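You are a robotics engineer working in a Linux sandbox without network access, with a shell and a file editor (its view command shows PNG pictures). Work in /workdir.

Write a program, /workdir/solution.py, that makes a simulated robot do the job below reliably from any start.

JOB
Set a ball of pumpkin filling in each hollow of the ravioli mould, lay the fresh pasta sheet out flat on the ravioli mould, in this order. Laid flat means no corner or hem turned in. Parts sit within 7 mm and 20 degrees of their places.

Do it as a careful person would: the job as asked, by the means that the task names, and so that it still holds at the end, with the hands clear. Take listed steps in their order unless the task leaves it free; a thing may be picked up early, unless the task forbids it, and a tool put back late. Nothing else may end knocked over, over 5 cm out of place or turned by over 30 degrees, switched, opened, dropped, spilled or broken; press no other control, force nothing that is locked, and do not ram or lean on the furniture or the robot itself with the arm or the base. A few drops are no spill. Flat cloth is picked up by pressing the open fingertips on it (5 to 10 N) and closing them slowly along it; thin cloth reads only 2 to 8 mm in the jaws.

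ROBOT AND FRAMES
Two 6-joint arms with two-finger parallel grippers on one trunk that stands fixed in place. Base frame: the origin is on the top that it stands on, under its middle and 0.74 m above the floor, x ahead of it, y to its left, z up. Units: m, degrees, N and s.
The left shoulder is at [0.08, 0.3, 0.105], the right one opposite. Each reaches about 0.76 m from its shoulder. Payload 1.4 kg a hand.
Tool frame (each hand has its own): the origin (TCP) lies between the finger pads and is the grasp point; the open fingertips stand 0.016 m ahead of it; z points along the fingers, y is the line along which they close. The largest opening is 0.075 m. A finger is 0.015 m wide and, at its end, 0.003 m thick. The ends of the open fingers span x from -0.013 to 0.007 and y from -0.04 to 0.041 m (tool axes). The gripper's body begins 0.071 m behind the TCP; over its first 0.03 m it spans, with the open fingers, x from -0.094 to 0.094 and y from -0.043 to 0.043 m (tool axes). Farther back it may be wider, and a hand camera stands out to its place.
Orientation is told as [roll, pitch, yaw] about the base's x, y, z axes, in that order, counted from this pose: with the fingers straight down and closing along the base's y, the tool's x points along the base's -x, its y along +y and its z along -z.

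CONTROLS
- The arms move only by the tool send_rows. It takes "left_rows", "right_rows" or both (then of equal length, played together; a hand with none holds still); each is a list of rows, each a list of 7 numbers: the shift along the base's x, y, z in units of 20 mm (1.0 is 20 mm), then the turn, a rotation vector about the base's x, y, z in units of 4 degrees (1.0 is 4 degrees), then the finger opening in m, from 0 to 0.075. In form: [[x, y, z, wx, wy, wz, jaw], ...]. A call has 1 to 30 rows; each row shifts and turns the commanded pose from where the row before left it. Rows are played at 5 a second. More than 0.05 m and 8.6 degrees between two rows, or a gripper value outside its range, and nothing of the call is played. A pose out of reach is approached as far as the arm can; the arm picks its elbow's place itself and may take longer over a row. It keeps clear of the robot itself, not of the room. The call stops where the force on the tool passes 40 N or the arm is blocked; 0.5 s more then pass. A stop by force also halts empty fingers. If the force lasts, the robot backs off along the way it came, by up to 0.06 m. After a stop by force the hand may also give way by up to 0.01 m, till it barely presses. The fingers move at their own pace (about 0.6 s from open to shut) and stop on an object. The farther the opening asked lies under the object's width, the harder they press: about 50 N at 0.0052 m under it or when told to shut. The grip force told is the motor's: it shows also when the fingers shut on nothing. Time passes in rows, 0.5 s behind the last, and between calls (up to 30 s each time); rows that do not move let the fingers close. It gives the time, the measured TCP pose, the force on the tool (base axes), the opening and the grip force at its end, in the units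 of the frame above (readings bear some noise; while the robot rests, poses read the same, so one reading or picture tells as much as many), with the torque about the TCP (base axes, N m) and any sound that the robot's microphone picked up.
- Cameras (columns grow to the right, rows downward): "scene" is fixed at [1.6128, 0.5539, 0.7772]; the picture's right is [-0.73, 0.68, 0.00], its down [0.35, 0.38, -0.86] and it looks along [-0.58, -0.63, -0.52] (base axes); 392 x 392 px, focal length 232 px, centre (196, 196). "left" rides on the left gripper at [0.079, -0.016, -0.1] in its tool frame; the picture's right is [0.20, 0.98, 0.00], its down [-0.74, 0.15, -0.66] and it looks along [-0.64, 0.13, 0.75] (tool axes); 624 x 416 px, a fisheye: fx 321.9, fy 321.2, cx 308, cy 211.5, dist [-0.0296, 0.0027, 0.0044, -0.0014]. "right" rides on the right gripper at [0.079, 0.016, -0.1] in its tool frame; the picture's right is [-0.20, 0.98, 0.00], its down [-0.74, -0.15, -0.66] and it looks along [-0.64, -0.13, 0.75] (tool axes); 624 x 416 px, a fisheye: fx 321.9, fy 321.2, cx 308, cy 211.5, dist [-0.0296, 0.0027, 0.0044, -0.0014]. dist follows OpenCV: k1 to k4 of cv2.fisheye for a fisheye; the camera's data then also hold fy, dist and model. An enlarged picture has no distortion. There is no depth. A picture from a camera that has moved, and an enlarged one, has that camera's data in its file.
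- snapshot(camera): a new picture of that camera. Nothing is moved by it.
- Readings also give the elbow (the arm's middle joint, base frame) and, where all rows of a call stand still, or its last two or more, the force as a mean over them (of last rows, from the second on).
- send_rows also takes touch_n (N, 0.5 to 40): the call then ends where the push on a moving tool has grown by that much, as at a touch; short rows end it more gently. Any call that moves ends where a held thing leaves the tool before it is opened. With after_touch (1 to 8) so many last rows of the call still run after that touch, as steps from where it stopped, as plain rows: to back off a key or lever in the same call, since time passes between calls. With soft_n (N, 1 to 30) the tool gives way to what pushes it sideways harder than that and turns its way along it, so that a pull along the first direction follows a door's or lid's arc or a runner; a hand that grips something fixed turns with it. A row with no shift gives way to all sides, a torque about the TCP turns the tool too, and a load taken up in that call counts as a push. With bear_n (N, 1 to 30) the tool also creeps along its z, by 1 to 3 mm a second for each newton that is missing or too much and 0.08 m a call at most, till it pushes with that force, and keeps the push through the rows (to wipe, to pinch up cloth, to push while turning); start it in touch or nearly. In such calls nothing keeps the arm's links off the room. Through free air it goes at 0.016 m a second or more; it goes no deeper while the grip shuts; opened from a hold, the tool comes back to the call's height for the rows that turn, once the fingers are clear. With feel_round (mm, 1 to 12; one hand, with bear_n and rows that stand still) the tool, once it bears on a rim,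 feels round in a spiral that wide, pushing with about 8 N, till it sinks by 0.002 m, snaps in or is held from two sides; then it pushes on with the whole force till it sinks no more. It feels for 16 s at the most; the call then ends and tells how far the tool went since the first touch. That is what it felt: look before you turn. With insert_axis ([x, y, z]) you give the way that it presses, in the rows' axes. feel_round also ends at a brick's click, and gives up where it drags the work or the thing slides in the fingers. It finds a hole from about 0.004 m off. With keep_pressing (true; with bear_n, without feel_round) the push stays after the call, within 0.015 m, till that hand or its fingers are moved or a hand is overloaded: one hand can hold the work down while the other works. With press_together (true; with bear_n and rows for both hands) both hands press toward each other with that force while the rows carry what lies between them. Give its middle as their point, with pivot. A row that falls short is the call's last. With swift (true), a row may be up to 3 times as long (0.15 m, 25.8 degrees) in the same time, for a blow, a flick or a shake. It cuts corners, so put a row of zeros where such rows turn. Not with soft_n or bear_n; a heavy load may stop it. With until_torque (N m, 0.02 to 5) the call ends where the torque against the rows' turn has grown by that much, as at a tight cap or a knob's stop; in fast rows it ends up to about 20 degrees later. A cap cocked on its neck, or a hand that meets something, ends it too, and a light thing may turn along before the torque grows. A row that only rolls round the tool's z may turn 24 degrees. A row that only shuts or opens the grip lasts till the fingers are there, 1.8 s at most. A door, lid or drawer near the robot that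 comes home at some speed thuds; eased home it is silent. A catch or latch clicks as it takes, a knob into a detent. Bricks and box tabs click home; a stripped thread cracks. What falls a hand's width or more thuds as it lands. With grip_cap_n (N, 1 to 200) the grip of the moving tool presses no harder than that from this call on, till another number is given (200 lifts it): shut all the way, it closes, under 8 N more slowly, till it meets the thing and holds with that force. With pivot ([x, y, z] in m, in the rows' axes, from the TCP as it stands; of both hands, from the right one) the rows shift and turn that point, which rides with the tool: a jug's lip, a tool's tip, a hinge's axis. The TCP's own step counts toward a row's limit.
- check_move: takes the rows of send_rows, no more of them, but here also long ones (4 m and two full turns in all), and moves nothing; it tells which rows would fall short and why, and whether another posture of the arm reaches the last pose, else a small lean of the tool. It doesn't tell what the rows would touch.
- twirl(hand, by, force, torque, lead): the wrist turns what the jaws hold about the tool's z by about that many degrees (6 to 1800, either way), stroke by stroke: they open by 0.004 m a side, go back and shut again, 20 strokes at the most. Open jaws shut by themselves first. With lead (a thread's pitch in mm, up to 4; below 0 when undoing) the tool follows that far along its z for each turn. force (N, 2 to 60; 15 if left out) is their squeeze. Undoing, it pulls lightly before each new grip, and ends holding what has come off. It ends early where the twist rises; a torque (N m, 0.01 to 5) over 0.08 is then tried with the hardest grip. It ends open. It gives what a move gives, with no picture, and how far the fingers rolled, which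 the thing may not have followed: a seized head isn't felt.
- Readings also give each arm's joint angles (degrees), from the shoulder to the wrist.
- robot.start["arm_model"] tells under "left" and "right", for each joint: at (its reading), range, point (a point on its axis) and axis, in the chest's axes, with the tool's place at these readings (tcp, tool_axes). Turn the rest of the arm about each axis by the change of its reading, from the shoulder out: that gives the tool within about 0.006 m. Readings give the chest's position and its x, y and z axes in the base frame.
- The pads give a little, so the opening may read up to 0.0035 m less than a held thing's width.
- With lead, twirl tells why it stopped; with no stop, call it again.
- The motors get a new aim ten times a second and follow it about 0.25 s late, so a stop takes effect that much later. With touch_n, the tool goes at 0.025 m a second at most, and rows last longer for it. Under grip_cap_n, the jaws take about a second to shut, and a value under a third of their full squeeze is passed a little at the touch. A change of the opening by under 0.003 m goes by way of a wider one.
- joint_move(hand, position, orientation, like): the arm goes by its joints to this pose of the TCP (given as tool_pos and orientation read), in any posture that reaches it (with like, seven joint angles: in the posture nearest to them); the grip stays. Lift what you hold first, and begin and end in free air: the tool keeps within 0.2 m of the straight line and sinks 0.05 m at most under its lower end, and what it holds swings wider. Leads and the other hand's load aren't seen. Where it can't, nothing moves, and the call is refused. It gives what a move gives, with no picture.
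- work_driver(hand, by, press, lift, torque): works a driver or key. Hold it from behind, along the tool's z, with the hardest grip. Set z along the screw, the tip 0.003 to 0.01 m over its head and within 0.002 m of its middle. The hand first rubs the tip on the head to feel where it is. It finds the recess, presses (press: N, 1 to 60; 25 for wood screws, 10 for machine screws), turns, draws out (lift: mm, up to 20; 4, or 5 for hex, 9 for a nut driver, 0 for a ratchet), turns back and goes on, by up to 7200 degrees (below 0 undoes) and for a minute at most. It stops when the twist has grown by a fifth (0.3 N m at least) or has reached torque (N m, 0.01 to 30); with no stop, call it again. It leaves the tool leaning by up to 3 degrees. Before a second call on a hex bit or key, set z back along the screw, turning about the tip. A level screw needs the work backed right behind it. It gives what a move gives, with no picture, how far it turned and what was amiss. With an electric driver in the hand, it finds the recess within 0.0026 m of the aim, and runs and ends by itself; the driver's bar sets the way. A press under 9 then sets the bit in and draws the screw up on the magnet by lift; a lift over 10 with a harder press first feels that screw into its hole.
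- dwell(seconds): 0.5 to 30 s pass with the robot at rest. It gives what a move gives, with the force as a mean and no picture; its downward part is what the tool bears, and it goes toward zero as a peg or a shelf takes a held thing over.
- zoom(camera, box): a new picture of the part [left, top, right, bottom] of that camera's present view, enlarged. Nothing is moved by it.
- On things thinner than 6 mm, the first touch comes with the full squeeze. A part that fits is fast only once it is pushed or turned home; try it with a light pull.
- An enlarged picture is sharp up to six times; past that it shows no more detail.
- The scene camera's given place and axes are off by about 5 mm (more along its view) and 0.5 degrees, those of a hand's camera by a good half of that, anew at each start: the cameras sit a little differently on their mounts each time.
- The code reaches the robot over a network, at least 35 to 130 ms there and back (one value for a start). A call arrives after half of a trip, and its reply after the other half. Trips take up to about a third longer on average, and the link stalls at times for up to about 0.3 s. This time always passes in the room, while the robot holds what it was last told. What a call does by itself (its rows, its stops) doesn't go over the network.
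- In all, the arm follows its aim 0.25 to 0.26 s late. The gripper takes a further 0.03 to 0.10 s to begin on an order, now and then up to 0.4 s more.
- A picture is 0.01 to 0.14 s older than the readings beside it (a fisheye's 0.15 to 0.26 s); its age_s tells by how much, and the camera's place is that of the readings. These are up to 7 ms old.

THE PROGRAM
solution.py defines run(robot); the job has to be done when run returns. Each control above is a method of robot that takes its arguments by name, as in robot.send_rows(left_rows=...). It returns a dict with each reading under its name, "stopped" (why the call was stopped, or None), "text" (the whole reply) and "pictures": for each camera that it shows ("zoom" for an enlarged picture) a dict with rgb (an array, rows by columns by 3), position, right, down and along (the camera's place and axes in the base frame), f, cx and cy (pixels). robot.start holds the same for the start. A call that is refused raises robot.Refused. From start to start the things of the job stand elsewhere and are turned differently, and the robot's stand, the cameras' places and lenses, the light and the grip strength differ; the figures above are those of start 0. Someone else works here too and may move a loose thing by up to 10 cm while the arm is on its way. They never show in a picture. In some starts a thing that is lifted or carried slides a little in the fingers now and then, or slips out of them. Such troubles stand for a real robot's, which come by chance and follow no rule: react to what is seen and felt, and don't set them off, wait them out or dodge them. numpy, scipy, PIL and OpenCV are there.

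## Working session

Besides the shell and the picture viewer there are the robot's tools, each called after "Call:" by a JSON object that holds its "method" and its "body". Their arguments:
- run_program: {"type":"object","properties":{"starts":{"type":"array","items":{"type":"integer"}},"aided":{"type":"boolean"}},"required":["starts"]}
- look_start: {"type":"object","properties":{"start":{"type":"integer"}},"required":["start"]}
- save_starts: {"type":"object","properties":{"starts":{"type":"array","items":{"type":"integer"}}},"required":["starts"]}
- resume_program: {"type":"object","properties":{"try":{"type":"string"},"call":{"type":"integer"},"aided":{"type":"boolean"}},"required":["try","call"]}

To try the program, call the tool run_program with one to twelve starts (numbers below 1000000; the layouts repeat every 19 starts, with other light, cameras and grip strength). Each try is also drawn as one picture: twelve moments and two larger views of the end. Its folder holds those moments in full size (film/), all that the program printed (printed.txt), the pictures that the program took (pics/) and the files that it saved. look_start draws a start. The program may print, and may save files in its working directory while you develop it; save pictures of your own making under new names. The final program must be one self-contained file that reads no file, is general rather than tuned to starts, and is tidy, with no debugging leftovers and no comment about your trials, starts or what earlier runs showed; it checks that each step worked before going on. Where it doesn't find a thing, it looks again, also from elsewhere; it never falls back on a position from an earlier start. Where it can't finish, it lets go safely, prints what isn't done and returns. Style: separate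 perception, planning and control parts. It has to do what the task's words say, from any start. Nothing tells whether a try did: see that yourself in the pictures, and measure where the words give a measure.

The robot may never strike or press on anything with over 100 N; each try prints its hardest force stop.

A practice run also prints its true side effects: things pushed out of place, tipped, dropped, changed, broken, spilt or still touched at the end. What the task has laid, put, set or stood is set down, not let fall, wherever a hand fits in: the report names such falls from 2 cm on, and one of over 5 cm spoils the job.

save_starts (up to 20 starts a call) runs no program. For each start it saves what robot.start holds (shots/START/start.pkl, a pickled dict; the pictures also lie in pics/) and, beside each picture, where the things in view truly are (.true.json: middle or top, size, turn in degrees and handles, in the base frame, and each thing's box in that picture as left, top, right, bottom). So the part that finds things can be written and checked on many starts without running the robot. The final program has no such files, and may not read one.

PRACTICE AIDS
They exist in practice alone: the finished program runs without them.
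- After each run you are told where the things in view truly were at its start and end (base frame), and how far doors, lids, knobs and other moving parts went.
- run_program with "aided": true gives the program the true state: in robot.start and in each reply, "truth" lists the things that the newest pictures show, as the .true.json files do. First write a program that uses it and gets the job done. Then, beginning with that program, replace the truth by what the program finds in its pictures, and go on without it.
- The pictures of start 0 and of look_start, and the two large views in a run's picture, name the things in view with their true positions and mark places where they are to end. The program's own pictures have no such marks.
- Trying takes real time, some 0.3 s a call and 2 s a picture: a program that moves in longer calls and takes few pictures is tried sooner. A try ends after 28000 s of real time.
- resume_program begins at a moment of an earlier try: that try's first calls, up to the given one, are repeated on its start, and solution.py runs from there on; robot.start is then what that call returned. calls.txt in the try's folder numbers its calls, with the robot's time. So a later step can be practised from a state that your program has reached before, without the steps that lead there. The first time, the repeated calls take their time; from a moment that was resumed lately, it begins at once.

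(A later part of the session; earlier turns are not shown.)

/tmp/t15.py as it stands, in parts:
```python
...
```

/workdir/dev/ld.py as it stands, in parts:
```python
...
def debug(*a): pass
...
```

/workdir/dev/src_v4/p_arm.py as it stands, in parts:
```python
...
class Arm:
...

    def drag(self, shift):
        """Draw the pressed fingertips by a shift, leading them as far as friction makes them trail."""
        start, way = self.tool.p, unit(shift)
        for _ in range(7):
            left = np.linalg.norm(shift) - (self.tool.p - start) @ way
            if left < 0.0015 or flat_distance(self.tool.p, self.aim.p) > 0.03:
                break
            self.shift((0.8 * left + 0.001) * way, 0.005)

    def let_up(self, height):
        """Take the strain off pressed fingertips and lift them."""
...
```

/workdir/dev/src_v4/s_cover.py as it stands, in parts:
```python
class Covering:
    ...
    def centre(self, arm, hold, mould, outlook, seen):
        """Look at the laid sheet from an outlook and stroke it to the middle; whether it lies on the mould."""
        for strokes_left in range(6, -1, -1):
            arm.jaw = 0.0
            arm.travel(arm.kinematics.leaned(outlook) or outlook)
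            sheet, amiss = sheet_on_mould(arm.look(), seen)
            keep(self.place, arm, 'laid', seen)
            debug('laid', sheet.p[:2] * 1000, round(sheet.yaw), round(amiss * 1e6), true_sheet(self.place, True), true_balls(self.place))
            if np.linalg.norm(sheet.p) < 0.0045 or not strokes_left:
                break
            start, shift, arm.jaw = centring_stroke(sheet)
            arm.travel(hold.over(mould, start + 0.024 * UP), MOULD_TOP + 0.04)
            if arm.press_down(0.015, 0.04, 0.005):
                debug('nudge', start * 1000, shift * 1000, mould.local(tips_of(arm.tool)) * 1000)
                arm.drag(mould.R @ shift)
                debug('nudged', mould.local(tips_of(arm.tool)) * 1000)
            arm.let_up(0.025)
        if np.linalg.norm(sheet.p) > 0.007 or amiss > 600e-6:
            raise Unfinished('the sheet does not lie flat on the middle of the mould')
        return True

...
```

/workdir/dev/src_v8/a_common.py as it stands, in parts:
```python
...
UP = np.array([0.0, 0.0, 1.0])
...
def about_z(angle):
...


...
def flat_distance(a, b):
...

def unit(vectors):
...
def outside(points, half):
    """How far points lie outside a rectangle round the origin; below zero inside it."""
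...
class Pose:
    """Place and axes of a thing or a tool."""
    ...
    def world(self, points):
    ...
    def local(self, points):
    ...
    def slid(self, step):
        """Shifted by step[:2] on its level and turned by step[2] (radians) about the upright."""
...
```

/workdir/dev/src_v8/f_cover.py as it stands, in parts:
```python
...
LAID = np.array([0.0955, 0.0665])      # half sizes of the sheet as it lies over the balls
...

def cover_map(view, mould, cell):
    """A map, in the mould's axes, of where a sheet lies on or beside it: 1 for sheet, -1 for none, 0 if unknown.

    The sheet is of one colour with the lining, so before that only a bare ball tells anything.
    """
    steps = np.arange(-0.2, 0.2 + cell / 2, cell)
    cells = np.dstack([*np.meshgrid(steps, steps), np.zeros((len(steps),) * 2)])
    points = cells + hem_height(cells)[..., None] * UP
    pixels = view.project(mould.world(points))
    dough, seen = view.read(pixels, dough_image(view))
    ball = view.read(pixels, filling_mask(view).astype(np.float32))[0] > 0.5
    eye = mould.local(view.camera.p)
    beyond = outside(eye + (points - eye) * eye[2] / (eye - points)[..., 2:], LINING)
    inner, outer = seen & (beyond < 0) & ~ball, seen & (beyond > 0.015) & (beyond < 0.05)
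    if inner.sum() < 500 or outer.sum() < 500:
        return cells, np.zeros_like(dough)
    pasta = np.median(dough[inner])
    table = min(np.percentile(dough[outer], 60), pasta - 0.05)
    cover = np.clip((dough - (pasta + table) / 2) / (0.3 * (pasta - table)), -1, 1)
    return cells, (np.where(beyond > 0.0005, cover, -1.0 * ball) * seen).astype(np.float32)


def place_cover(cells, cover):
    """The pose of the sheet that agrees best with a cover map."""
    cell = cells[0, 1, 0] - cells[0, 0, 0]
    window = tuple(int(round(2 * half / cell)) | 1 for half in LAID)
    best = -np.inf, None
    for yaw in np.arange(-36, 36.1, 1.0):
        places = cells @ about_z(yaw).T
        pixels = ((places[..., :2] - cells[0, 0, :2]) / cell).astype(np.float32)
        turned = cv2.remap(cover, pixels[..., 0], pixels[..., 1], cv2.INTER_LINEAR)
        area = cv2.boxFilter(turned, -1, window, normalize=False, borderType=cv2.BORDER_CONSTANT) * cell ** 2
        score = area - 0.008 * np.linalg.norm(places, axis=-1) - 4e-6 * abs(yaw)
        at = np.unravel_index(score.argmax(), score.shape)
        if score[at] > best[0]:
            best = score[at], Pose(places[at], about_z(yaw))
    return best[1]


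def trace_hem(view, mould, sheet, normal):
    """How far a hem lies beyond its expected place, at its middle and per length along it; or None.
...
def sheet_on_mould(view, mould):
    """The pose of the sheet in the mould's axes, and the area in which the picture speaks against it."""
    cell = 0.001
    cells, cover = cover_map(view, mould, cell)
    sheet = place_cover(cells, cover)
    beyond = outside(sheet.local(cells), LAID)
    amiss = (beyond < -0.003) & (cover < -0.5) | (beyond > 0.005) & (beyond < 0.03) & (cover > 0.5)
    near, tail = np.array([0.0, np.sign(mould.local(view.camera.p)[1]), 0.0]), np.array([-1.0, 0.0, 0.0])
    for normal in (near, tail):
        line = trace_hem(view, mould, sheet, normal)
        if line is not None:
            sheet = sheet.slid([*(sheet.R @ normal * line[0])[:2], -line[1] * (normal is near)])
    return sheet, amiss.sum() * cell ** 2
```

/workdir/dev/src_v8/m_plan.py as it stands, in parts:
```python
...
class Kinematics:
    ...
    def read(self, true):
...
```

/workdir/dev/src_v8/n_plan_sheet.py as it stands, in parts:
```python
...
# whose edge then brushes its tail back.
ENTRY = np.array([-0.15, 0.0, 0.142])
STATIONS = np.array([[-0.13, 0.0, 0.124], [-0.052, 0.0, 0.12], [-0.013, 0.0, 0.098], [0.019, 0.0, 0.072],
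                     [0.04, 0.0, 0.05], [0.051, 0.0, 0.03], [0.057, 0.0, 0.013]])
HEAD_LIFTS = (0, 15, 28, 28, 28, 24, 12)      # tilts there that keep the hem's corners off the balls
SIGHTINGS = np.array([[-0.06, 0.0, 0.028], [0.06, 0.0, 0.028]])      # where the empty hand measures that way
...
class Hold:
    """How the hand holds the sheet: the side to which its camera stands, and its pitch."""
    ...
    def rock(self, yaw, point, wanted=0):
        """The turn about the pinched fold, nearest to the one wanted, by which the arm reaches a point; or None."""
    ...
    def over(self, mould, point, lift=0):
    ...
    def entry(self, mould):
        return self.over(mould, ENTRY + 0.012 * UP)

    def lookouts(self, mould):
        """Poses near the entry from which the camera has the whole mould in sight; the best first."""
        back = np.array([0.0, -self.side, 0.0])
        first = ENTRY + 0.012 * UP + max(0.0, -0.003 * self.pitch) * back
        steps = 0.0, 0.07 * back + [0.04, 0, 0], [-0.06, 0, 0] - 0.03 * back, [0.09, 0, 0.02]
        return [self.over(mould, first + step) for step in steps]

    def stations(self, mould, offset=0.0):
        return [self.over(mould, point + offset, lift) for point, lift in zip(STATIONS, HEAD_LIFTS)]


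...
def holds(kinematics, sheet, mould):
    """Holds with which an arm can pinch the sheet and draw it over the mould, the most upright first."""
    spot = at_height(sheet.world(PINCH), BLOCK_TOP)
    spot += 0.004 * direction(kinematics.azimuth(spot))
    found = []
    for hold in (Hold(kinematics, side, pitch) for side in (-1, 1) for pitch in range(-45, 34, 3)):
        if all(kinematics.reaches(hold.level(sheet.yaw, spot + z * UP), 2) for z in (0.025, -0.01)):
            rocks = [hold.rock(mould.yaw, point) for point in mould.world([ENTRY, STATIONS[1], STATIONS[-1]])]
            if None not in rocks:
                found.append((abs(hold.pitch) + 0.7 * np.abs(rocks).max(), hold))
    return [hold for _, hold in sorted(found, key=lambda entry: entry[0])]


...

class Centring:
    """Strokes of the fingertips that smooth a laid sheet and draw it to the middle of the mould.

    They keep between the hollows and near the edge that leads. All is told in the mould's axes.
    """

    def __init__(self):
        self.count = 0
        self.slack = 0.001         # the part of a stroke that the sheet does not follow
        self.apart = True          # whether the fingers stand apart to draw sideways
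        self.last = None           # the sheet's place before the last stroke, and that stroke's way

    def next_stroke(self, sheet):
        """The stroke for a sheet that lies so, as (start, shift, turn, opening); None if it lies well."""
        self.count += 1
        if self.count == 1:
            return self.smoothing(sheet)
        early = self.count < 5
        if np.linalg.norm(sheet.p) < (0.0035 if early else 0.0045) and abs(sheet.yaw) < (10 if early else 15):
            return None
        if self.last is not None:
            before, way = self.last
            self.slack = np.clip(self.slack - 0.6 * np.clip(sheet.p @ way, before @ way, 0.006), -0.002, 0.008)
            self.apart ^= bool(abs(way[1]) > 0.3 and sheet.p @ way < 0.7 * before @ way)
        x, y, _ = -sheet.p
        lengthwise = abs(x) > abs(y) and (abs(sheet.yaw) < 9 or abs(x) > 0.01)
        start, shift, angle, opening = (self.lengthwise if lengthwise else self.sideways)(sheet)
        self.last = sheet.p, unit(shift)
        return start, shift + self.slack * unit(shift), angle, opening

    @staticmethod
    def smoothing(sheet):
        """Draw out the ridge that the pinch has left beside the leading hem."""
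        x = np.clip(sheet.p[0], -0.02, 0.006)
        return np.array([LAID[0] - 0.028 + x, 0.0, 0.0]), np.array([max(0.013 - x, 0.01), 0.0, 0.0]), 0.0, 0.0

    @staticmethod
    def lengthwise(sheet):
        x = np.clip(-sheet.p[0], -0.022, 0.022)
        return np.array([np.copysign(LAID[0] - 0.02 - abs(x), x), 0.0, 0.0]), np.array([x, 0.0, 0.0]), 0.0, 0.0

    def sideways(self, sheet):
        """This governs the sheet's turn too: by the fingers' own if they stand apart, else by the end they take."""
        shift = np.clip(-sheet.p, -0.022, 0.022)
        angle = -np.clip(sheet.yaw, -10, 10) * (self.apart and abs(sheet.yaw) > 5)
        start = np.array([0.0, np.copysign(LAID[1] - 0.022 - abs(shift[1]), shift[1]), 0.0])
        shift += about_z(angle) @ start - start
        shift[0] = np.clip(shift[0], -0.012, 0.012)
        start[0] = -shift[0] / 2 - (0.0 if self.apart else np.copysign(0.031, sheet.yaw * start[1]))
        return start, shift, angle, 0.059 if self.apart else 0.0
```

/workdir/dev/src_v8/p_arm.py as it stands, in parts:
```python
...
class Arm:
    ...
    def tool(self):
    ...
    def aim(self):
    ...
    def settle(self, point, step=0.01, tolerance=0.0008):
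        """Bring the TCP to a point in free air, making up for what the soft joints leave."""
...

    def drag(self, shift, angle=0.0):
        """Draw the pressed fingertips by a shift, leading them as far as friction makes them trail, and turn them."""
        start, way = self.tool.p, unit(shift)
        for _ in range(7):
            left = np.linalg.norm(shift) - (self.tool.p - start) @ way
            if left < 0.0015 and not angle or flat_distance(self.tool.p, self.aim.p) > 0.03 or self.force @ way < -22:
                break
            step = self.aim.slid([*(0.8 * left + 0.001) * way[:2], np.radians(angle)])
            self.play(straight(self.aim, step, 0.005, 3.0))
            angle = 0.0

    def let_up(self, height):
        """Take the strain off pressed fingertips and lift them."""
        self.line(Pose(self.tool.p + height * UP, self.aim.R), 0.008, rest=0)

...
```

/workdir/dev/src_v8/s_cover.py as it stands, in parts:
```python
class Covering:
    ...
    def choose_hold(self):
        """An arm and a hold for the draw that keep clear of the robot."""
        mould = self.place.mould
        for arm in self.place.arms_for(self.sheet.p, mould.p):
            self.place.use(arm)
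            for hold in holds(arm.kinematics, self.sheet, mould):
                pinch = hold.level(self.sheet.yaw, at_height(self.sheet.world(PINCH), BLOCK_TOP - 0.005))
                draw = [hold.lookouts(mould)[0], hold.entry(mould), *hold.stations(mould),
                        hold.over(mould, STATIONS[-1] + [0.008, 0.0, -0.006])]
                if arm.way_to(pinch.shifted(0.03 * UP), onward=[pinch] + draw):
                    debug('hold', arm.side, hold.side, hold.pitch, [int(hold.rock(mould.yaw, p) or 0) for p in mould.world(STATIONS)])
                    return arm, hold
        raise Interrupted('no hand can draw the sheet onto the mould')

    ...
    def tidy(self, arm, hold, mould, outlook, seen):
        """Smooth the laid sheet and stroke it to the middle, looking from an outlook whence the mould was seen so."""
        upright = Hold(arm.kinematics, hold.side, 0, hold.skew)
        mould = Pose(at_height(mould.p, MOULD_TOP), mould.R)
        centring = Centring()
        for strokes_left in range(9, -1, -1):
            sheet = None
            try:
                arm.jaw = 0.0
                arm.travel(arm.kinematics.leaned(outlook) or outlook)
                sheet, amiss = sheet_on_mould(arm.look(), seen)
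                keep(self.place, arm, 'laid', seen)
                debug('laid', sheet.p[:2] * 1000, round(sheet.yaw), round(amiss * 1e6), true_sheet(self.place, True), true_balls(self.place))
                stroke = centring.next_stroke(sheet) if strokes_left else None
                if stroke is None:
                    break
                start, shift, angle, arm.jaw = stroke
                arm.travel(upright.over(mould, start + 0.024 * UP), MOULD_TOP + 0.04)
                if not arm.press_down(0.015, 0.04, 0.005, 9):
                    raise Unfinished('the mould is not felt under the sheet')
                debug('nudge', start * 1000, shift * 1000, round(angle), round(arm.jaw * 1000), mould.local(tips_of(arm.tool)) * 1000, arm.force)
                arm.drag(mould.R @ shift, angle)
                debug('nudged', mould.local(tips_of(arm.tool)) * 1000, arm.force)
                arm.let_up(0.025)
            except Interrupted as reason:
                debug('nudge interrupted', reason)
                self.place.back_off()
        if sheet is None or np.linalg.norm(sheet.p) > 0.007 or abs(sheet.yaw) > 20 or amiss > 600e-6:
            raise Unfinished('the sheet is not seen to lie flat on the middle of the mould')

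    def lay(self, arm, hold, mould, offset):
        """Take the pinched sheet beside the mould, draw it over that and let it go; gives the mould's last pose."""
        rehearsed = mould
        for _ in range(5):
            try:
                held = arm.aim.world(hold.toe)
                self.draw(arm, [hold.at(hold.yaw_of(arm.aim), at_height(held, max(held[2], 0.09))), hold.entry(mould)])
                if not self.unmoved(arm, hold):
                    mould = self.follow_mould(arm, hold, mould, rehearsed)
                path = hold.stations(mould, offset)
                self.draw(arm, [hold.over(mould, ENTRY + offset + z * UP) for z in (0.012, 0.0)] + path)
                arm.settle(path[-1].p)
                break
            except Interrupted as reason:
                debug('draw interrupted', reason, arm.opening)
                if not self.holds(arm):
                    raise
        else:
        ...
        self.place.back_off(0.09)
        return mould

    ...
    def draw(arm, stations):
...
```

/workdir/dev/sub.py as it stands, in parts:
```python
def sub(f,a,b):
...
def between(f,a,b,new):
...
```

```bash
cd /workdir && python3 - <<'EOF'
exec(open('dev/sub.py').read())
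f='src/f_cover.py'
sub(f,'''def cover_map(view, mould, cell):''','''def level_at(brightness, values, chosen, share):
    """For each cell of a map, the value under which a share of the chosen cells of like brightness stay."""
    parts = np.array_split(np.argsort(brightness[chosen]), 16)
    return np.interp(brightness, [np.median(brightness[chosen][part]) for part in parts],
                     [np.percentile(values[chosen][part], share) for part in parts])


def cover_map(view, mould, cell):''')
sub(f,"so before that only a bare ball tells anything.","so before that only a bare hollow tells anything.")
between(f,"    pasta = np.median(dough[inner])","def place_cover",'''    brightness = view.read(pixels)[0][..., 1]      # highlights are paler
    pasta = level_at(brightness, dough, inner, 50)
    table = np.minimum(level_at(brightness, dough, outer, 50), pasta - 0.05)
    cover = np.clip((dough - (pasta + table) / 2) / (0.3 * (pasta - table)), -1, 1)
    return cells, (np.where(beyond > 0.0005, cover, -2.0 * ball) * seen).astype(np.float32)


''')
between(f,"    near, tail = np.array([0.0, np.sign(","    return sheet, amiss.sum()",'''    near, head = np.array([0.0, np.sign(mould.local(view.camera.p)[1]), 0.0]), np.array([1.0, 0.0, 0.0])
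    for normal, weight in ((near, 1.0), (-head, 1.0), (head, 0.35)):      # the pinch may have left the head short
        line = trace_hem(view, mould, sheet, normal)
        if line is not None:
            sheet = sheet.slid([*(weight * line[0] * sheet.R @ normal)[:2], -line[1] * (normal is near)])
''')
EOF
python3 /tmp/t15.py; python3 /tmp/t13.py 055_start105:3:4 055_start103:1
```

```text
first 16 mean [ 0.  -0.2  0.2] sd [2.1 1.2 1. ] max [3.5 3.7 2.1]
later 31 mean [-0.6  0.   0.1] sd [1.5 1.3 1.6] max [3.2 3.  3.6]
```

View /workdir/pics/m.png

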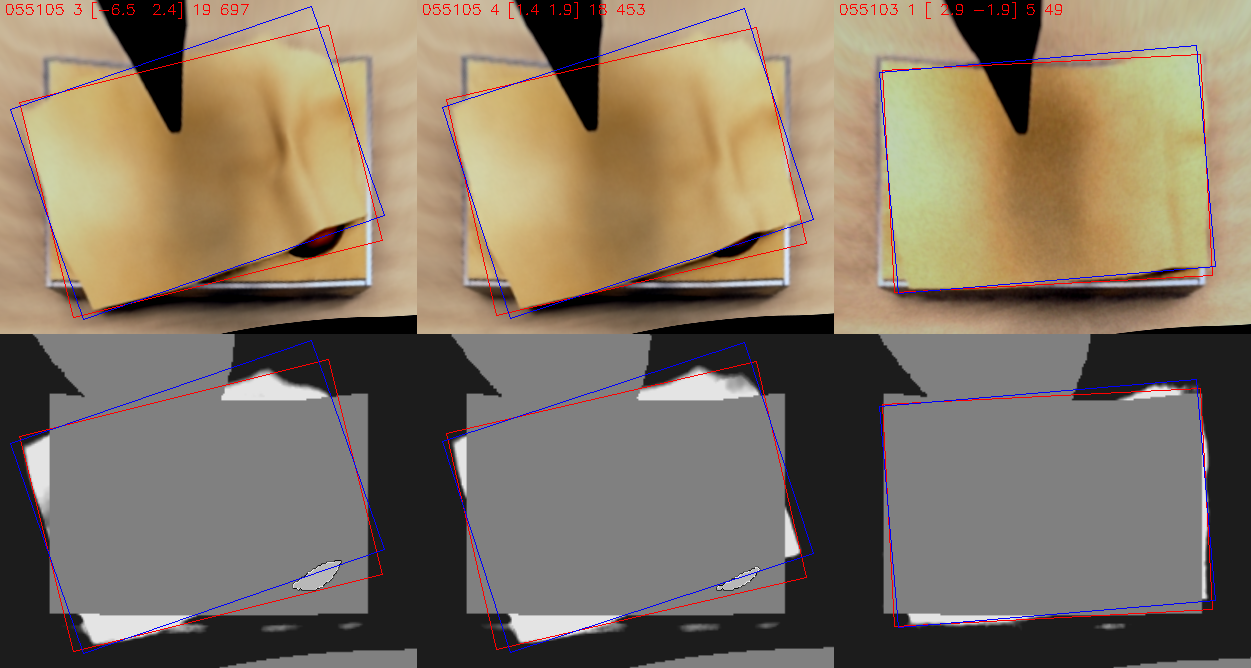

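```bash
cd /workdir && python3 - <<'EOF'
exec(open('dev/sub.py').read())
f='src/n_plan_sheet.py'
s=open(f).read()
s=s[:s.index('class Centring:')]+'''class Centring:
    """Strokes of a fingertip that smooth a laid sheet and draw it to the middle of the mould.

    They keep to the lanes between and beside the hollows, and begin near the edge that leads.
    All is told in the mould's axes.
    """

    LANES = ((-0.087, -0.031, 0.031, 0.087), (-0.057, 0.0, 0.057))      # where they cross the x and the y axis
    GYRATION = 0.06                # of the friction under the sheet

    def __init__(self):
        self.count = 0
        self.slack = 0.001         # the part of a stroke that the sheet does not follow
        self.last = None           # the sheet's pose before the last stroke, and that stroke

    def next_stroke(self, sheet):
        """The stroke for a sheet that lies so, as (start, shift); None if it lies well."""
        self.count += 1
        if self.count == 1:
            return self.smoothing(sheet)
        early = self.count < 6
        if np.linalg.norm(sheet.p) < (0.003 if early else 0.004) and abs(sheet.yaw) < (8 if early else 13):
            return None
        if self.last is not None:
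            before, start, shift = self.last
            short = (start + shift - sheet.world(before.local(start))) @ unit(shift)
            self.slack = np.clip(self.slack + 0.4 * short, 0.0, 0.006)

        def promise(stroke):
            first = self.after(sheet, *stroke)
            second = min(self.misfit(self.after(first, *other)) for other in self.strokes(first)) if early else np.inf
            return min(second + 0.001, self.misfit(first)) + 0.4 * self.misfit(first)

        start, shift = min(self.strokes(sheet), key=promise)
        self.last = sheet, start, shift
        return start, shift + self.slack * unit(shift)

    @staticmethod
    def misfit(sheet):
        return np.hypot(np.linalg.norm(sheet.p), 0.0005 * sheet.yaw)

    @staticmethod
    def smoothing(sheet):
        """Draw out the ridge that the pinch has left beside the leading hem."""
        x = np.clip(sheet.p[0], -0.02, 0.006)
        return np.array([LAID[0] - 0.028 + x, 0.0, 0.0]), np.array([max(0.013 - x, 0.01), 0.0, 0.0])

    def strokes(self, sheet):
        """All strokes that begin well on the sheet and end on the mould's top."""
        for across, sign in itertools.product((0, 1), (-1, 1)):
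            way, end = sign * np.eye(3)[1 - across], self.LANES[1 - across][-1]
            along = np.arange(-0.03, 0.13, 0.002)
            for lane in self.LANES[across]:
                places = lane * np.eye(3)[across] + along[:, None] * way
                inside = -outside(sheet.local(places), LAID)
                ahead = along[inside > 0].max(initial=0) - along
                for length in np.arange(0.003, 0.023, 0.003):
                    fit = (inside > 0.009) & (ahead > 0.018) & (ahead < 0.05) & (along + length < end)
                    if fit.any():
                        yield places[fit][-1], length * way

    def after(self, sheet, start, shift):
        """Where a stroke leaves the sheet, which turns as it trails the fingertip."""
        arm = start - sheet.p
        angle = np.cross(arm, shift)[2] / (arm @ arm + self.GYRATION ** 2)
        return sheet.slid([shift[0] + angle * arm[1], shift[1] - angle * arm[0], angle])
'''
open(f,'w').write(s)
sub(f,'''    def stations(self, mould, offset=0.0):
        return [self.over(mould, point + offset, lift) for point, lift in zip(STATIONS, HEAD_LIFTS)]
''','''    def course(self, mould, offset=0.0):
        """The poses of the draw. From a pitched hand the sheet trails a little askew, which is allowed for."""
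        mould = mould.slid([0.0, 0.0, np.radians(0.2 * self.side * self.pitch)])
        return [self.over(mould, point + offset, lift) for point, lift in zip(STATIONS, HEAD_LIFTS)]
''')
sub(f,'''ENTRY = np.array([-0.15, 0.0, 0.142])
STATIONS = np.array([[-0.13, 0.0, 0.124], [-0.052, 0.0, 0.12], [-0.013, 0.0, 0.098], [0.019, 0.0, 0.072],
                     [0.04, 0.0, 0.05], [0.051, 0.0, 0.03], [0.057, 0.0, 0.013]])
HEAD_LIFTS = (0, 15, 28, 28, 28, 24, 12)      # tilts''','''ENTRY = np.array([-0.15, 0.0, 0.154])
STATIONS = np.array([ENTRY, [-0.15, 0.0, 0.142], [-0.13, 0.0, 0.124], [-0.052, 0.0, 0.12], [-0.013, 0.0, 0.098],
                     [0.019, 0.0, 0.072], [0.04, 0.0, 0.05], [0.051, 0.0, 0.03], [0.057, 0.0, 0.013]])
HEAD_LIFTS = (0, 0, 0, 15, 28, 28, 28, 24, 12)      # tilts''')
sub(f,"""        return self.over(mould, ENTRY + 0.012 * UP)
""","""        return self.course(mould)[0]
""")
sub(f,"first = ENTRY + 0.012 * UP + max(","first = ENTRY + max(")
sub(f,"mould.world([ENTRY, STATIONS[1], STATIONS[-1]])]","mould.world(STATIONS[[1, 3, -1]])]")
f='src/s_cover.py'
sub(f,"draw = [hold.lookouts(mould)[0], hold.entry(mould), *hold.stations(mould),","draw = [hold.lookouts(mould)[0], *hold.course(mould),")
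sub(f,", [int(hold.rock(mould.yaw, p) or 0) for p in mould.world(STATIONS)])",", int(hold.rock(mould.yaw, mould.world(STATIONS[2])) or 0))")
sub(f,"""                path = hold.stations(mould, offset)
                self.draw(arm, [hold.over(mould, ENTRY + offset + z * UP) for z in (0.012, 0.0)] + path)
                arm.settle(path[-1].p)
""","""                course = hold.course(mould, offset)
                self.draw(arm, course)
                arm.settle(course[-1].p)
""")
sub(f,"start, shift, angle, arm.jaw = stroke","start, shift = stroke")
sub(f,"shift * 1000, round(angle), round(arm.jaw * 1000), mould","shift * 1000, mould")
sub(f,"arm.drag(mould.R @ shift, angle)","arm.drag(mould.R @ shift)")
sub(f,"""            sheet = None
            try:
                arm.jaw = 0.0
""","""            sheet = None
            try:
""")
sub(f,"        centring = Centring()\n        for strokes_left in range(9, -1, -1):","        centring, arm.jaw = Centring(), 0.0\n        for strokes_left in range(11, -1, -1):")
f='src/p_arm.py'
between(f,"    def drag(self, shift, angle=0.0):","    def let_up(",'''    def drag(self, shift):
        """Draw the pressed fingertips by a shift, leading them as far as friction makes them trail."""
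        start, way = self.tool.p, unit(shift)
        for _ in range(7):
            left = np.linalg.norm(shift) - (self.tool.p - start) @ way
            if left < 0.0015 or flat_distance(self.tool.p, self.aim.p) > 0.03 or self.force @ way < -22:
                break
            self.shift((0.8 * left + 0.001) * way, 0.005)

''')
EOF
cat > /tmp/t16.py <<'EOF'
exec(open('/workdir/dev/ld.py').read())
rng=np.random.default_rng(0)
for x,y,yaw in ((9,-12,16),(0,-8,3),(5,0,0),(0,0,18),(-3,5,-10),(10,-17,20),(0,3.5,7),(20,25,-25),(-30,0,0),(0,40,5)):
    s=Pose(np.array([x,y,0])*1e-3,about_z(yaw));c=Centring();c.count=1;out=f'({x},{y},{yaw})';t=time.time()
    for _ in range(11):
        k=c.next_stroke(s)
        if k is None: break
        s=c.after(s,k[0],k[1]-0.001*unit(k[1]));out+=f" | {(k[0][:2]*1e3).round().astype(int)}+{(k[1][:2]*1e3).round().astype(int)} ({s.p[0]*1e3:.0f},{s.p[1]*1e3:.0f},{s.yaw:.0f})"
    print(out,round(time.time()-t,1))
EOF
python3 /tmp/t16.py
```

```text
(9,-12,16) | [-31  26]+[ 0 22] (4,4,9) | [-64 -57]+[-10   0] (-2,1,6) 0.8
(0,-8,3) | [-31  38]+[ 0 10] (-2,-0,1) 0.5
(5,0,0) | [-72   0]+[-7  0] (-1,0,0) 0.6
(0,0,18) | [ 87 -22]+[  0 -22] (3,-7,9) | [-87  26]+[ 0 19] (-1,-1,2) 1.4
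(-3,5,-10) | [ 64 -57]+[10  0] (3,2,-7) | [-87 -34]+[  0 -13] (0,-3,-3) 1.0
(10,-17,20) | [-31  20]+[ 0 19] (6,-4,14) | [-87  24]+[ 0 19] (2,3,6) | [-68 -57]+[-7  0] (-2,0,4) 2.0
(0,3.5,7) | [ 87 -34]+[  0 -10] (2,-0,3) 0.4
(20,25,-25) | [-31  -6]+[  0 -22] (15,12,-16) | [-31 -26]+[  0 -22] (10,-3,-9) | [-58  57]+[-16   0] (-0,2,-4) 0.9
(-30,0,0) | [46  0]+[22  0] (-9,0,0) | [68  0]+[10  0] (0,0,0) 0.9
(0,40,5) | [-31 -10]+[  0 -22] (-5,22,10) | [ 31 -20]+[  0 -22] (0,5,4) | [ 31 -40]+[ 0 -7] (1,-0,2) 1.3
```

```bash
cd /workdir && python3 - <<'EOF'
exec(open('dev/sub.py').read())
f='src/n_plan_sheet.py'
sub(f,"(-0.057, 0.0, 0.057))","(-0.059, 0.0, 0.059))")
between(f,"        def promise(stroke):","    @staticmethod\n    def misfit",'''        stroke = min(self.strokes(sheet), key=lambda stroke: self.outlook(self.after(sheet, *stroke), early), default=None)
        if stroke is None:
            return None
        start, shift = stroke
        self.last = sheet, start, shift
        return start, shift + self.slack * unit(shift)

    def outlook(self, sheet, further):
        """How badly a sheet lies, now and after one further stroke."""
        then = [self.misfit(self.after(sheet, *stroke)) + 0.001 for stroke in self.strokes(sheet) if further]
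        return 0.4 * self.misfit(sheet) + min(then + [self.misfit(sheet)])

''')
EOF
sed -i 's/self.outlook(self.after/self.prospect(self.after/; s/def outlook(self, sheet, further)/def prospect(self, sheet, further)/' src/n_plan_sheet.py
cat > dev/stress.py <<'EOF'
_course=Hold.course
_S=[]
def _c(self,mould,offset=0.0):
    if not _S:
        rng=np.random.default_rng(int(abs(mould.p[0]*1e7))%100000);_S[:]=[0,rng.uniform(-0.008,0.008),np.radians(rng.choice([-1,1,1])*rng.uniform(8,14))]
        debug('STRESS',round(_S[1]*1000),round(np.degrees(_S[2])))
    return _course(self,mould.slid(_S),offset)
Hold.course=_c
EOF
python3 /tmp/t16.py | head -4; dev/build.sh dev/stress.py
```

```text
(9,-12,16) | [-31  26]+[ 0 22] (4,4,9) | [-64 -59]+[-10   0] (-2,1,6) 1.1
(0,-8,3) | [-31  38]+[ 0 10] (-2,-0,1) 0.4
(5,0,0) | [-72   0]+[-7  0] (-1,0,0) 0.3
(0,0,18) | [ 87 -22]+[  0 -22] (3,-7,9) | [-87  26]+[ 0 19] (-1,-1,2) 1.2
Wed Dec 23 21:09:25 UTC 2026
```

Call:
{"method": "run_program", "body": {"starts": [103,105,102,110,96,100,101,106,109,111,112,99], "aided": true}}

```text
start 103: the program ran to its end; ended at 394 s after 394 calls; force stops 0; side effects: none; picture: runs/056_start103/film.png
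truly, at the start (base frame, m): ravioli mould middle [0.403, 0.08, 0.013], turned 42.0 degrees; pumpkin filling ball middle [0.156, -0.21, 0.018], turned 50.0 degrees; pumpkin filling ball middle [0.203, -0.158, 0.018], turned 2.0 degrees; pumpkin filling ball middle [0.253, -0.114, 0.018], turned -118.0 degrees; pumpkin filling ball middle [0.107, -0.153, 0.018], turned -51.0 degrees; pumpkin filling ball middle [0.15, -0.107, 0.018], turned -173.0 degrees; pumpkin filling ball middle [0.2, -0.063, 0.018], turned 42.0 degrees; fresh pasta sheet middle [0.596, 0.287, 0.019], its own corners [[0.571, 0.176, 0.001], [0.706, 0.31, 0.001], [0.619, 0.395, 0.029], [0.488, 0.265, 0.029]], 96% lying open; ravioli mould top [0.403, 0.08, 0.026], turned 42.0 degrees; pasta board middle [0.553, 0.316, 0.014], turned 57.0 degrees; white platter middle [0.179, -0.134, 0.006], turned 44.0 degrees
truly, at the end (base frame, m): ravioli mould middle [0.402, 0.08, 0.013], turned 42.0 degrees; fresh pasta sheet middle [0.403, 0.082, 0.032], its own corners [[0.389, -0.028, 0.027], [0.514, 0.102, 0.026], [0.421, 0.19, 0.026], [0.298, 0.061, 0.027]], 99% lying open; ravioli mould top [0.402, 0.08, 0.026], turned 42.0 degrees; white platter middle [0.179, -0.134, 0.006], turned 44.0 degrees

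start 105: the program ran to its end; ended at 354 s after 301 calls; force stops 0; side effects: none; picture: runs/056_start105/film.png
truly, at the start (base frame, m): ravioli mould middle [0.4, 0.097, 0.013], turned 43.0 degrees; pumpkin filling ball middle [0.176, -0.216, 0.018], turned 55.0 degrees; pumpkin filling ball middle [0.218, -0.159, 0.018], turned 7.0 degrees; pumpkin filling ball middle [0.264, -0.112, 0.018], turned -113.0 degrees; pumpkin filling ball middle [0.122, -0.163, 0.018], turned -46.0 degrees; pumpkin filling ball middle [0.161, -0.113, 0.018], turned -168.0 degrees; pumpkin filling ball middle [0.207, -0.065, 0.018], turned 47.0 degrees; fresh pasta sheet middle [0.597, 0.287, 0.019], its own corners [[0.572, 0.176, 0.001], [0.707, 0.311, 0.001], [0.619, 0.395, 0.029], [0.489, 0.265, 0.029]], 97% lying open; ravioli mould top [0.4, 0.097, 0.026], turned 43.0 degrees; pasta board middle [0.567, 0.333, 0.014], turned 50.0 degrees; white platter middle [0.192, -0.138, 0.006], turned 49.0 degrees
truly, at the end (base frame, m): ravioli mould middle [0.4, 0.097, 0.013], turned 43.0 degrees; fresh pasta sheet middle [0.402, 0.097, 0.032], its own corners [[0.373, -0.014, 0.027], [0.515, 0.111, 0.027], [0.427, 0.204, 0.029], [0.293, 0.084, 0.027]], 100% lying open; ravioli mould top [0.4, 0.097, 0.026], turned 43.0 degrees; white platter middle [0.192, -0.138, 0.006], turned 49.0 degrees

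start 102: the program ran to its end; ended at 367 s after 318 calls; force stops 0; side effects: none; picture: runs/056_start102/film.png
truly, at the start (base frame, m): ravioli mould middle [0.387, 0.077, 0.013], turned 31.0 degrees; pumpkin filling ball middle [0.255, -0.112, 0.018], turned -121.0 degrees; fresh pasta sheet middle [0.597, 0.287, 0.027], its own corners [[0.577, 0.172, 0.029], [0.703, 0.311, 0.001], [0.617, 0.396, 0.029], [0.488, 0.266, 0.019]], 100% lying open; ravioli mould top [0.387, 0.077, 0.026], turned 31.0 degrees; pasta board middle [0.591, 0.29, 0.014], turned 60.0 degrees; white platter middle [0.18, -0.128, 0.006], turned 42.0 degrees
truly, at the end (base frame, m): ravioli mould middle [0.387, 0.077, 0.013], turned 31.0 degrees; fresh pasta sheet middle [0.389, 0.076, 0.032], its own corners [[0.332, -0.024, 0.027], [0.502, 0.061, 0.025], [0.441, 0.174, 0.029], [0.282, 0.093, 0.026]], 100% lying open; ravioli mould top [0.387, 0.077, 0.026], turned 31.0 degrees; white platter middle [0.18, -0.128, 0.006], turned 42.0 degrees

start 110: the program ran to its end; ended at 411 s after 360 calls; force stops 0; side effects: none; picture: runs/056_start110/film.png
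truly, at the start (base frame, m): ravioli mould middle [0.395, 0.079, 0.013], turned 60.0 degrees; pumpkin filling ball middle [0.164, -0.217, 0.018], turned 50.0 degrees; pumpkin filling ball middle [0.211, -0.164, 0.018], turned 3.0 degrees; pumpkin filling ball middle [0.261, -0.12, 0.018], turned -118.0 degrees; pumpkin filling ball middle [0.115, -0.16, 0.018], turned -51.0 degrees; pumpkin filling ball middle [0.158, -0.114, 0.018], turned -172.0 degrees; pumpkin filling ball middle [0.207, -0.07, 0.018], turned 42.0 degrees; fresh pasta sheet middle [0.597, 0.287, 0.021], its own corners [[0.573, 0.177, 0.001], [0.707, 0.313, 0.002], [0.618, 0.395, 0.029], [0.489, 0.265, 0.022]], 96% lying open; ravioli mould top [0.395, 0.079, 0.026], turned 60.0 degrees; pasta board middle [0.599, 0.339, 0.014], turned 36.0 degrees; white platter middle [0.187, -0.141, 0.006], turned 45.0 degrees
truly, at the end (base frame, m): ravioli mould middle [0.394, 0.079, 0.013], turned 60.0 degrees; fresh pasta sheet middle [0.396, 0.083, 0.032], its own corners [[0.402, -0.03, 0.027], [0.499, 0.13, 0.027], [0.387, 0.193, 0.028], [0.298, 0.034, 0.027]], 100% lying open; ravioli mould top [0.394, 0.079, 0.026], turned 60.0 degrees; white platter middle [0.187, -0.141, 0.006], turned 45.0 degrees

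start 96: the program ran to its end; ended at 349 s after 348 calls; force stops 0; side effects: none; picture: runs/056_start96/film.png
truly, at the start (base frame, m): ravioli mould middle [0.206, 0.22, 0.013], turned -95.0 degrees; pumpkin filling ball middle [0.104, 0.591, 0.018], turned -90.0 degrees; pumpkin filling ball middle [0.102, 0.52, 0.018], turned -137.0 degrees; pumpkin filling ball middle [0.092, 0.455, 0.018], turned 102.0 degrees; pumpkin filling ball middle [0.178, 0.579, 0.018], turned 169.0 degrees; pumpkin filling ball middle [0.175, 0.516, 0.018], turned 48.0 degrees; pumpkin filling ball middle [0.165, 0.45, 0.018], turned -98.0 degrees; fresh pasta sheet middle [0.131, -0.076, 0.016], its own corners [[0.069, 0.018, 0.001], [0.07, -0.172, 0.001], [0.191, -0.166, 0.029], [0.191, 0.018, 0.032]], 95% lying open; ravioli mould top [0.206, 0.22, 0.026], turned -95.0 degrees; pasta board middle [0.187, -0.112, 0.014], turned -109.0 degrees; white platter middle [0.136, 0.518, 0.006], turned -95.0 degrees
truly, at the end (base frame, m): ravioli mould middle [0.206, 0.22, 0.013], turned -95.0 degrees; pumpkin filling ball middle [0.179, 0.286, 0.021], turned 16.0 degrees; fresh pasta sheet middle [0.203, 0.217, 0.032], its own corners [[0.141, 0.31, 0.025], [0.14, 0.133, 0.037], [0.266, 0.127, 0.026], [0.263, 0.304, 0.027]], 97% lying open; ravioli mould top [0.206, 0.22, 0.026], turned -95.0 degrees; white platter middle [0.136, 0.518, 0.006], turned -95.0 degrees; pasta board middle [0.187, -0.112, 0.014], turned -109.0 degrees

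start 100: the program ran to its end; ended at 338 s after 309 calls; force stops 0; side effects: none; picture: runs/056_start100/film.png
truly, at the start (base frame, m): ravioli mould middle [0.404, 0.093, 0.013], turned 61.0 degrees; pumpkin filling ball middle [0.252, -0.109, 0.018], turned -121.0 degrees; fresh pasta sheet middle [0.598, 0.286, 0.026], its own corners [[0.577, 0.172, 0.026], [0.704, 0.308, 0.001], [0.618, 0.396, 0.029], [0.497, 0.264, 0.001]], 99% lying open; ravioli mould top [0.404, 0.093, 0.026], turned 61.0 degrees; pasta board middle [0.595, 0.302, 0.014], turned 75.0 degrees; white platter middle [0.177, -0.126, 0.006], turned 42.0 degrees; red tape gun middle [0.554, 0.427, -0.216], turned 45.0 degrees
truly, at the end (base frame, m): ravioli mould middle [0.404, 0.093, 0.013], turned 61.0 degrees; fresh pasta sheet middle [0.404, 0.093, 0.032], its own corners [[0.409, -0.022, 0.027], [0.509, 0.139, 0.026], [0.398, 0.203, 0.029], [0.304, 0.052, 0.027]], 100% lying open; ravioli mould top [0.404, 0.093, 0.026], turned 61.0 degrees; white platter middle [0.177, -0.126, 0.006], turned 42.0 degrees

start 101: the program ran to its end; ended at 397 s after 330 calls; force stops 0; side effects: none; picture: runs/056_start101/film.png
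truly, at the start (base frame, m): ravioli mould middle [0.396, 0.1, 0.013], turned 42.0 degrees; fresh pasta sheet middle [0.598, 0.287, 0.024], its own corners [[0.578, 0.18, 0.001], [0.703, 0.309, 0.001], [0.617, 0.396, 0.029], [0.494, 0.266, 0.001]], 98% lying open; ravioli mould top [0.396, 0.1, 0.026], turned 42.0 degrees; pasta board middle [0.615, 0.334, 0.014], turned 76.0 degrees; white platter middle [0.183, -0.129, 0.006], turned 52.0 degrees
truly, at the end (base frame, m): ravioli mould middle [0.396, 0.1, 0.013], turned 42.0 degrees; fresh pasta sheet middle [0.397, 0.1, 0.032], its own corners [[0.378, -0.011, 0.027], [0.508, 0.119, 0.027], [0.415, 0.208, 0.027], [0.291, 0.081, 0.029]], 100% lying open; ravioli mould top [0.396, 0.1, 0.026], turned 42.0 degrees; white platter middle [0.183, -0.129, 0.006], turned 52.0 degrees

start 106: the program ran to its end; ended at 454 s after 375 calls; force stops 0; side effects: none; picture: runs/056_start106/film.png
truly, at the start (base frame, m): ravioli mould middle [0.371, 0.086, 0.013], turned 33.0 degrees; pumpkin filling ball middle [0.253, -0.102, 0.018], turned -117.0 degrees; fresh pasta sheet middle [0.596, 0.288, 0.023], its own corners [[0.571, 0.178, 0.001], [0.705, 0.313, 0.001], [0.617, 0.396, 0.029], [0.487, 0.266, 0.026]], 99% lying open; ravioli mould top [0.371, 0.086, 0.026], turned 33.0 degrees; pasta board middle [0.597, 0.33, 0.014], turned 45.0 degrees; white platter middle [0.179, -0.124, 0.006], turned 46.0 degrees
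truly, at the end (base frame, m): ravioli mould middle [0.371, 0.087, 0.013], turned 33.0 degrees; fresh pasta sheet middle [0.373, 0.088, 0.032], its own corners [[0.329, -0.018, 0.027], [0.487, 0.086, 0.027], [0.413, 0.191, 0.029], [0.263, 0.09, 0.03]], 100% lying open; ravioli mould top [0.371, 0.087, 0.026], turned 33.0 degrees

start 109: the program ran to its end; ended at 396 s after 371 calls; force stops 0; side effects: none; picture: runs/056_start109/film.png
truly, at the start (base frame, m): ravioli mould middle [0.192, 0.179, 0.013], turned -86.0 degrees; pumpkin filling ball middle [0.091, 0.585, 0.018], turned -84.0 degrees; pumpkin filling ball middle [0.096, 0.514, 0.018], turned -132.0 degrees; pumpkin filling ball middle [0.092, 0.448, 0.018], turned 108.0 degrees; pumpkin filling ball middle [0.167, 0.58, 0.018], turned 174.0 degrees; pumpkin filling ball middle [0.169, 0.517, 0.018], turned 53.0 degrees; pumpkin filling ball middle [0.166, 0.45, 0.018], turned -93.0 degrees; fresh pasta sheet middle [0.131, -0.075, 0.018], its own corners [[0.069, 0.02, 0.001], [0.071, -0.17, 0.001], [0.192, -0.166, 0.029], [0.191, 0.014, 0.015]], 97% lying open; ravioli mould top [0.192, 0.179, 0.026], turned -86.0 degrees; pasta board middle [0.187, -0.12, 0.014], turned -88.0 degrees; white platter middle [0.13, 0.515, 0.006], turned -90.0 degrees
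truly, at the end (base frame, m): ravioli mould middle [0.192, 0.179, 0.013], turned -86.0 degrees; fresh pasta sheet middle [0.193, 0.183, 0.032], its own corners [[0.12, 0.27, 0.027], [0.135, 0.085, 0.027], [0.26, 0.096, 0.027], [0.25, 0.278, 0.027]], 100% lying open; ravioli mould top [0.192, 0.179, 0.026], turned -86.0 degrees; white platter middle [0.13, 0.515, 0.006], turned -90.0 degrees

start 111: the program ran to its end; ended at 306 s after 284 calls; force stops 0; side effects: none; picture: runs/056_start111/film.png
truly, at the start (base frame, m): ravioli mould middle [0.411, 0.093, 0.013], turned 28.0 degrees; pumpkin filling ball middle [0.246, -0.094, 0.018], turned -112.0 degrees; fresh pasta sheet middle [0.597, 0.287, 0.027], its own corners [[0.573, 0.18, 0.001], [0.711, 0.307, 0.029], [0.618, 0.394, 0.017], [0.487, 0.266, 0.028]], 100% lying open; ravioli mould top [0.411, 0.093, 0.026], turned 28.0 degrees; pasta board middle [0.607, 0.298, 0.014], turned 29.0 degrees; white platter middle [0.175, -0.122, 0.006], turned 51.0 degrees
truly, at the end (base frame, m): ravioli mould middle [0.411, 0.093, 0.013], turned 28.0 degrees; fresh pasta sheet middle [0.411, 0.092, 0.032], its own corners [[0.352, -0.006, 0.027], [0.524, 0.075, 0.026], [0.465, 0.188, 0.031], [0.304, 0.111, 0.028]], 100% lying open; ravioli mould top [0.411, 0.093, 0.026], turned 28.0 degrees

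start 112: the program ran to its end; ended at 500 s after 824 calls; force stops 0; side effects: none; picture: runs/056_start112/film.png
truly, at the start (base frame, m): ravioli mould middle [0.388, 0.069, 0.013], turned 29.0 degrees; pumpkin filling ball middle [0.254, -0.12, 0.018], turned -119.0 degrees; fresh pasta sheet middle [0.597, 0.287, 0.023], its own corners [[0.576, 0.18, 0.001], [0.703, 0.305, 0.004], [0.617, 0.395, 0.024], [0.487, 0.265, 0.029]], 99% lying open; ravioli mould top [0.388, 0.069, 0.026], turned 29.0 degrees; pasta board middle [0.558, 0.304, 0.014], turned 14.0 degrees; white platter middle [0.18, -0.138, 0.006], turned 43.0 degrees
truly, at the end (base frame, m): ravioli mould middle [0.388, 0.069, 0.013], turned 29.0 degrees; fresh pasta sheet middle [0.393, 0.07, 0.033], its own corners [[0.346, -0.03, 0.027], [0.505, 0.064, 0.027], [0.434, 0.172, 0.027], [0.288, 0.067, 0.04]], 97% lying open; ravioli mould top [0.388, 0.069, 0.026], turned 29.0 degrees; white platter middle [0.18, -0.138, 0.006], turned 43.0 degrees

start 99: the program ran to its end; ended at 278 s after 261 calls; force stops 0; side effects: none; picture: runs/056_start99/film.png
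truly, at the start (base frame, m): ravioli mould middle [0.391, 0.091, 0.013], turned 53.0 degrees; pumpkin filling ball middle [0.254, -0.114, 0.018], turned -119.0 degrees; fresh pasta sheet middle [0.597, 0.287, 0.025], its own corners [[0.572, 0.177, 0.009], [0.704, 0.313, 0.001], [0.617, 0.396, 0.029], [0.487, 0.266, 0.029]], 99% lying open; ravioli mould top [0.391, 0.091, 0.026], turned 53.0 degrees; pasta board middle [0.569, 0.286, 0.014], turned 49.0 degrees; white platter middle [0.18, -0.133, 0.006], turned 43.0 degrees; red tape gun middle [0.554, 0.427, -0.216], turned 45.0 degrees
truly, at the end (base frame, m): ravioli mould middle [0.391, 0.091, 0.013], turned 53.0 degrees; fresh pasta sheet middle [0.391, 0.091, 0.032], its own corners [[0.395, -0.022, 0.026], [0.495, 0.137, 0.026], [0.385, 0.201, 0.025], [0.291, 0.044, 0.027]], 100% lying open; ravioli mould top [0.391, 0.091, 0.026], turned 53.0 degrees; white platter middle [0.18, -0.133, 0.006], turned 43.0 degrees
```

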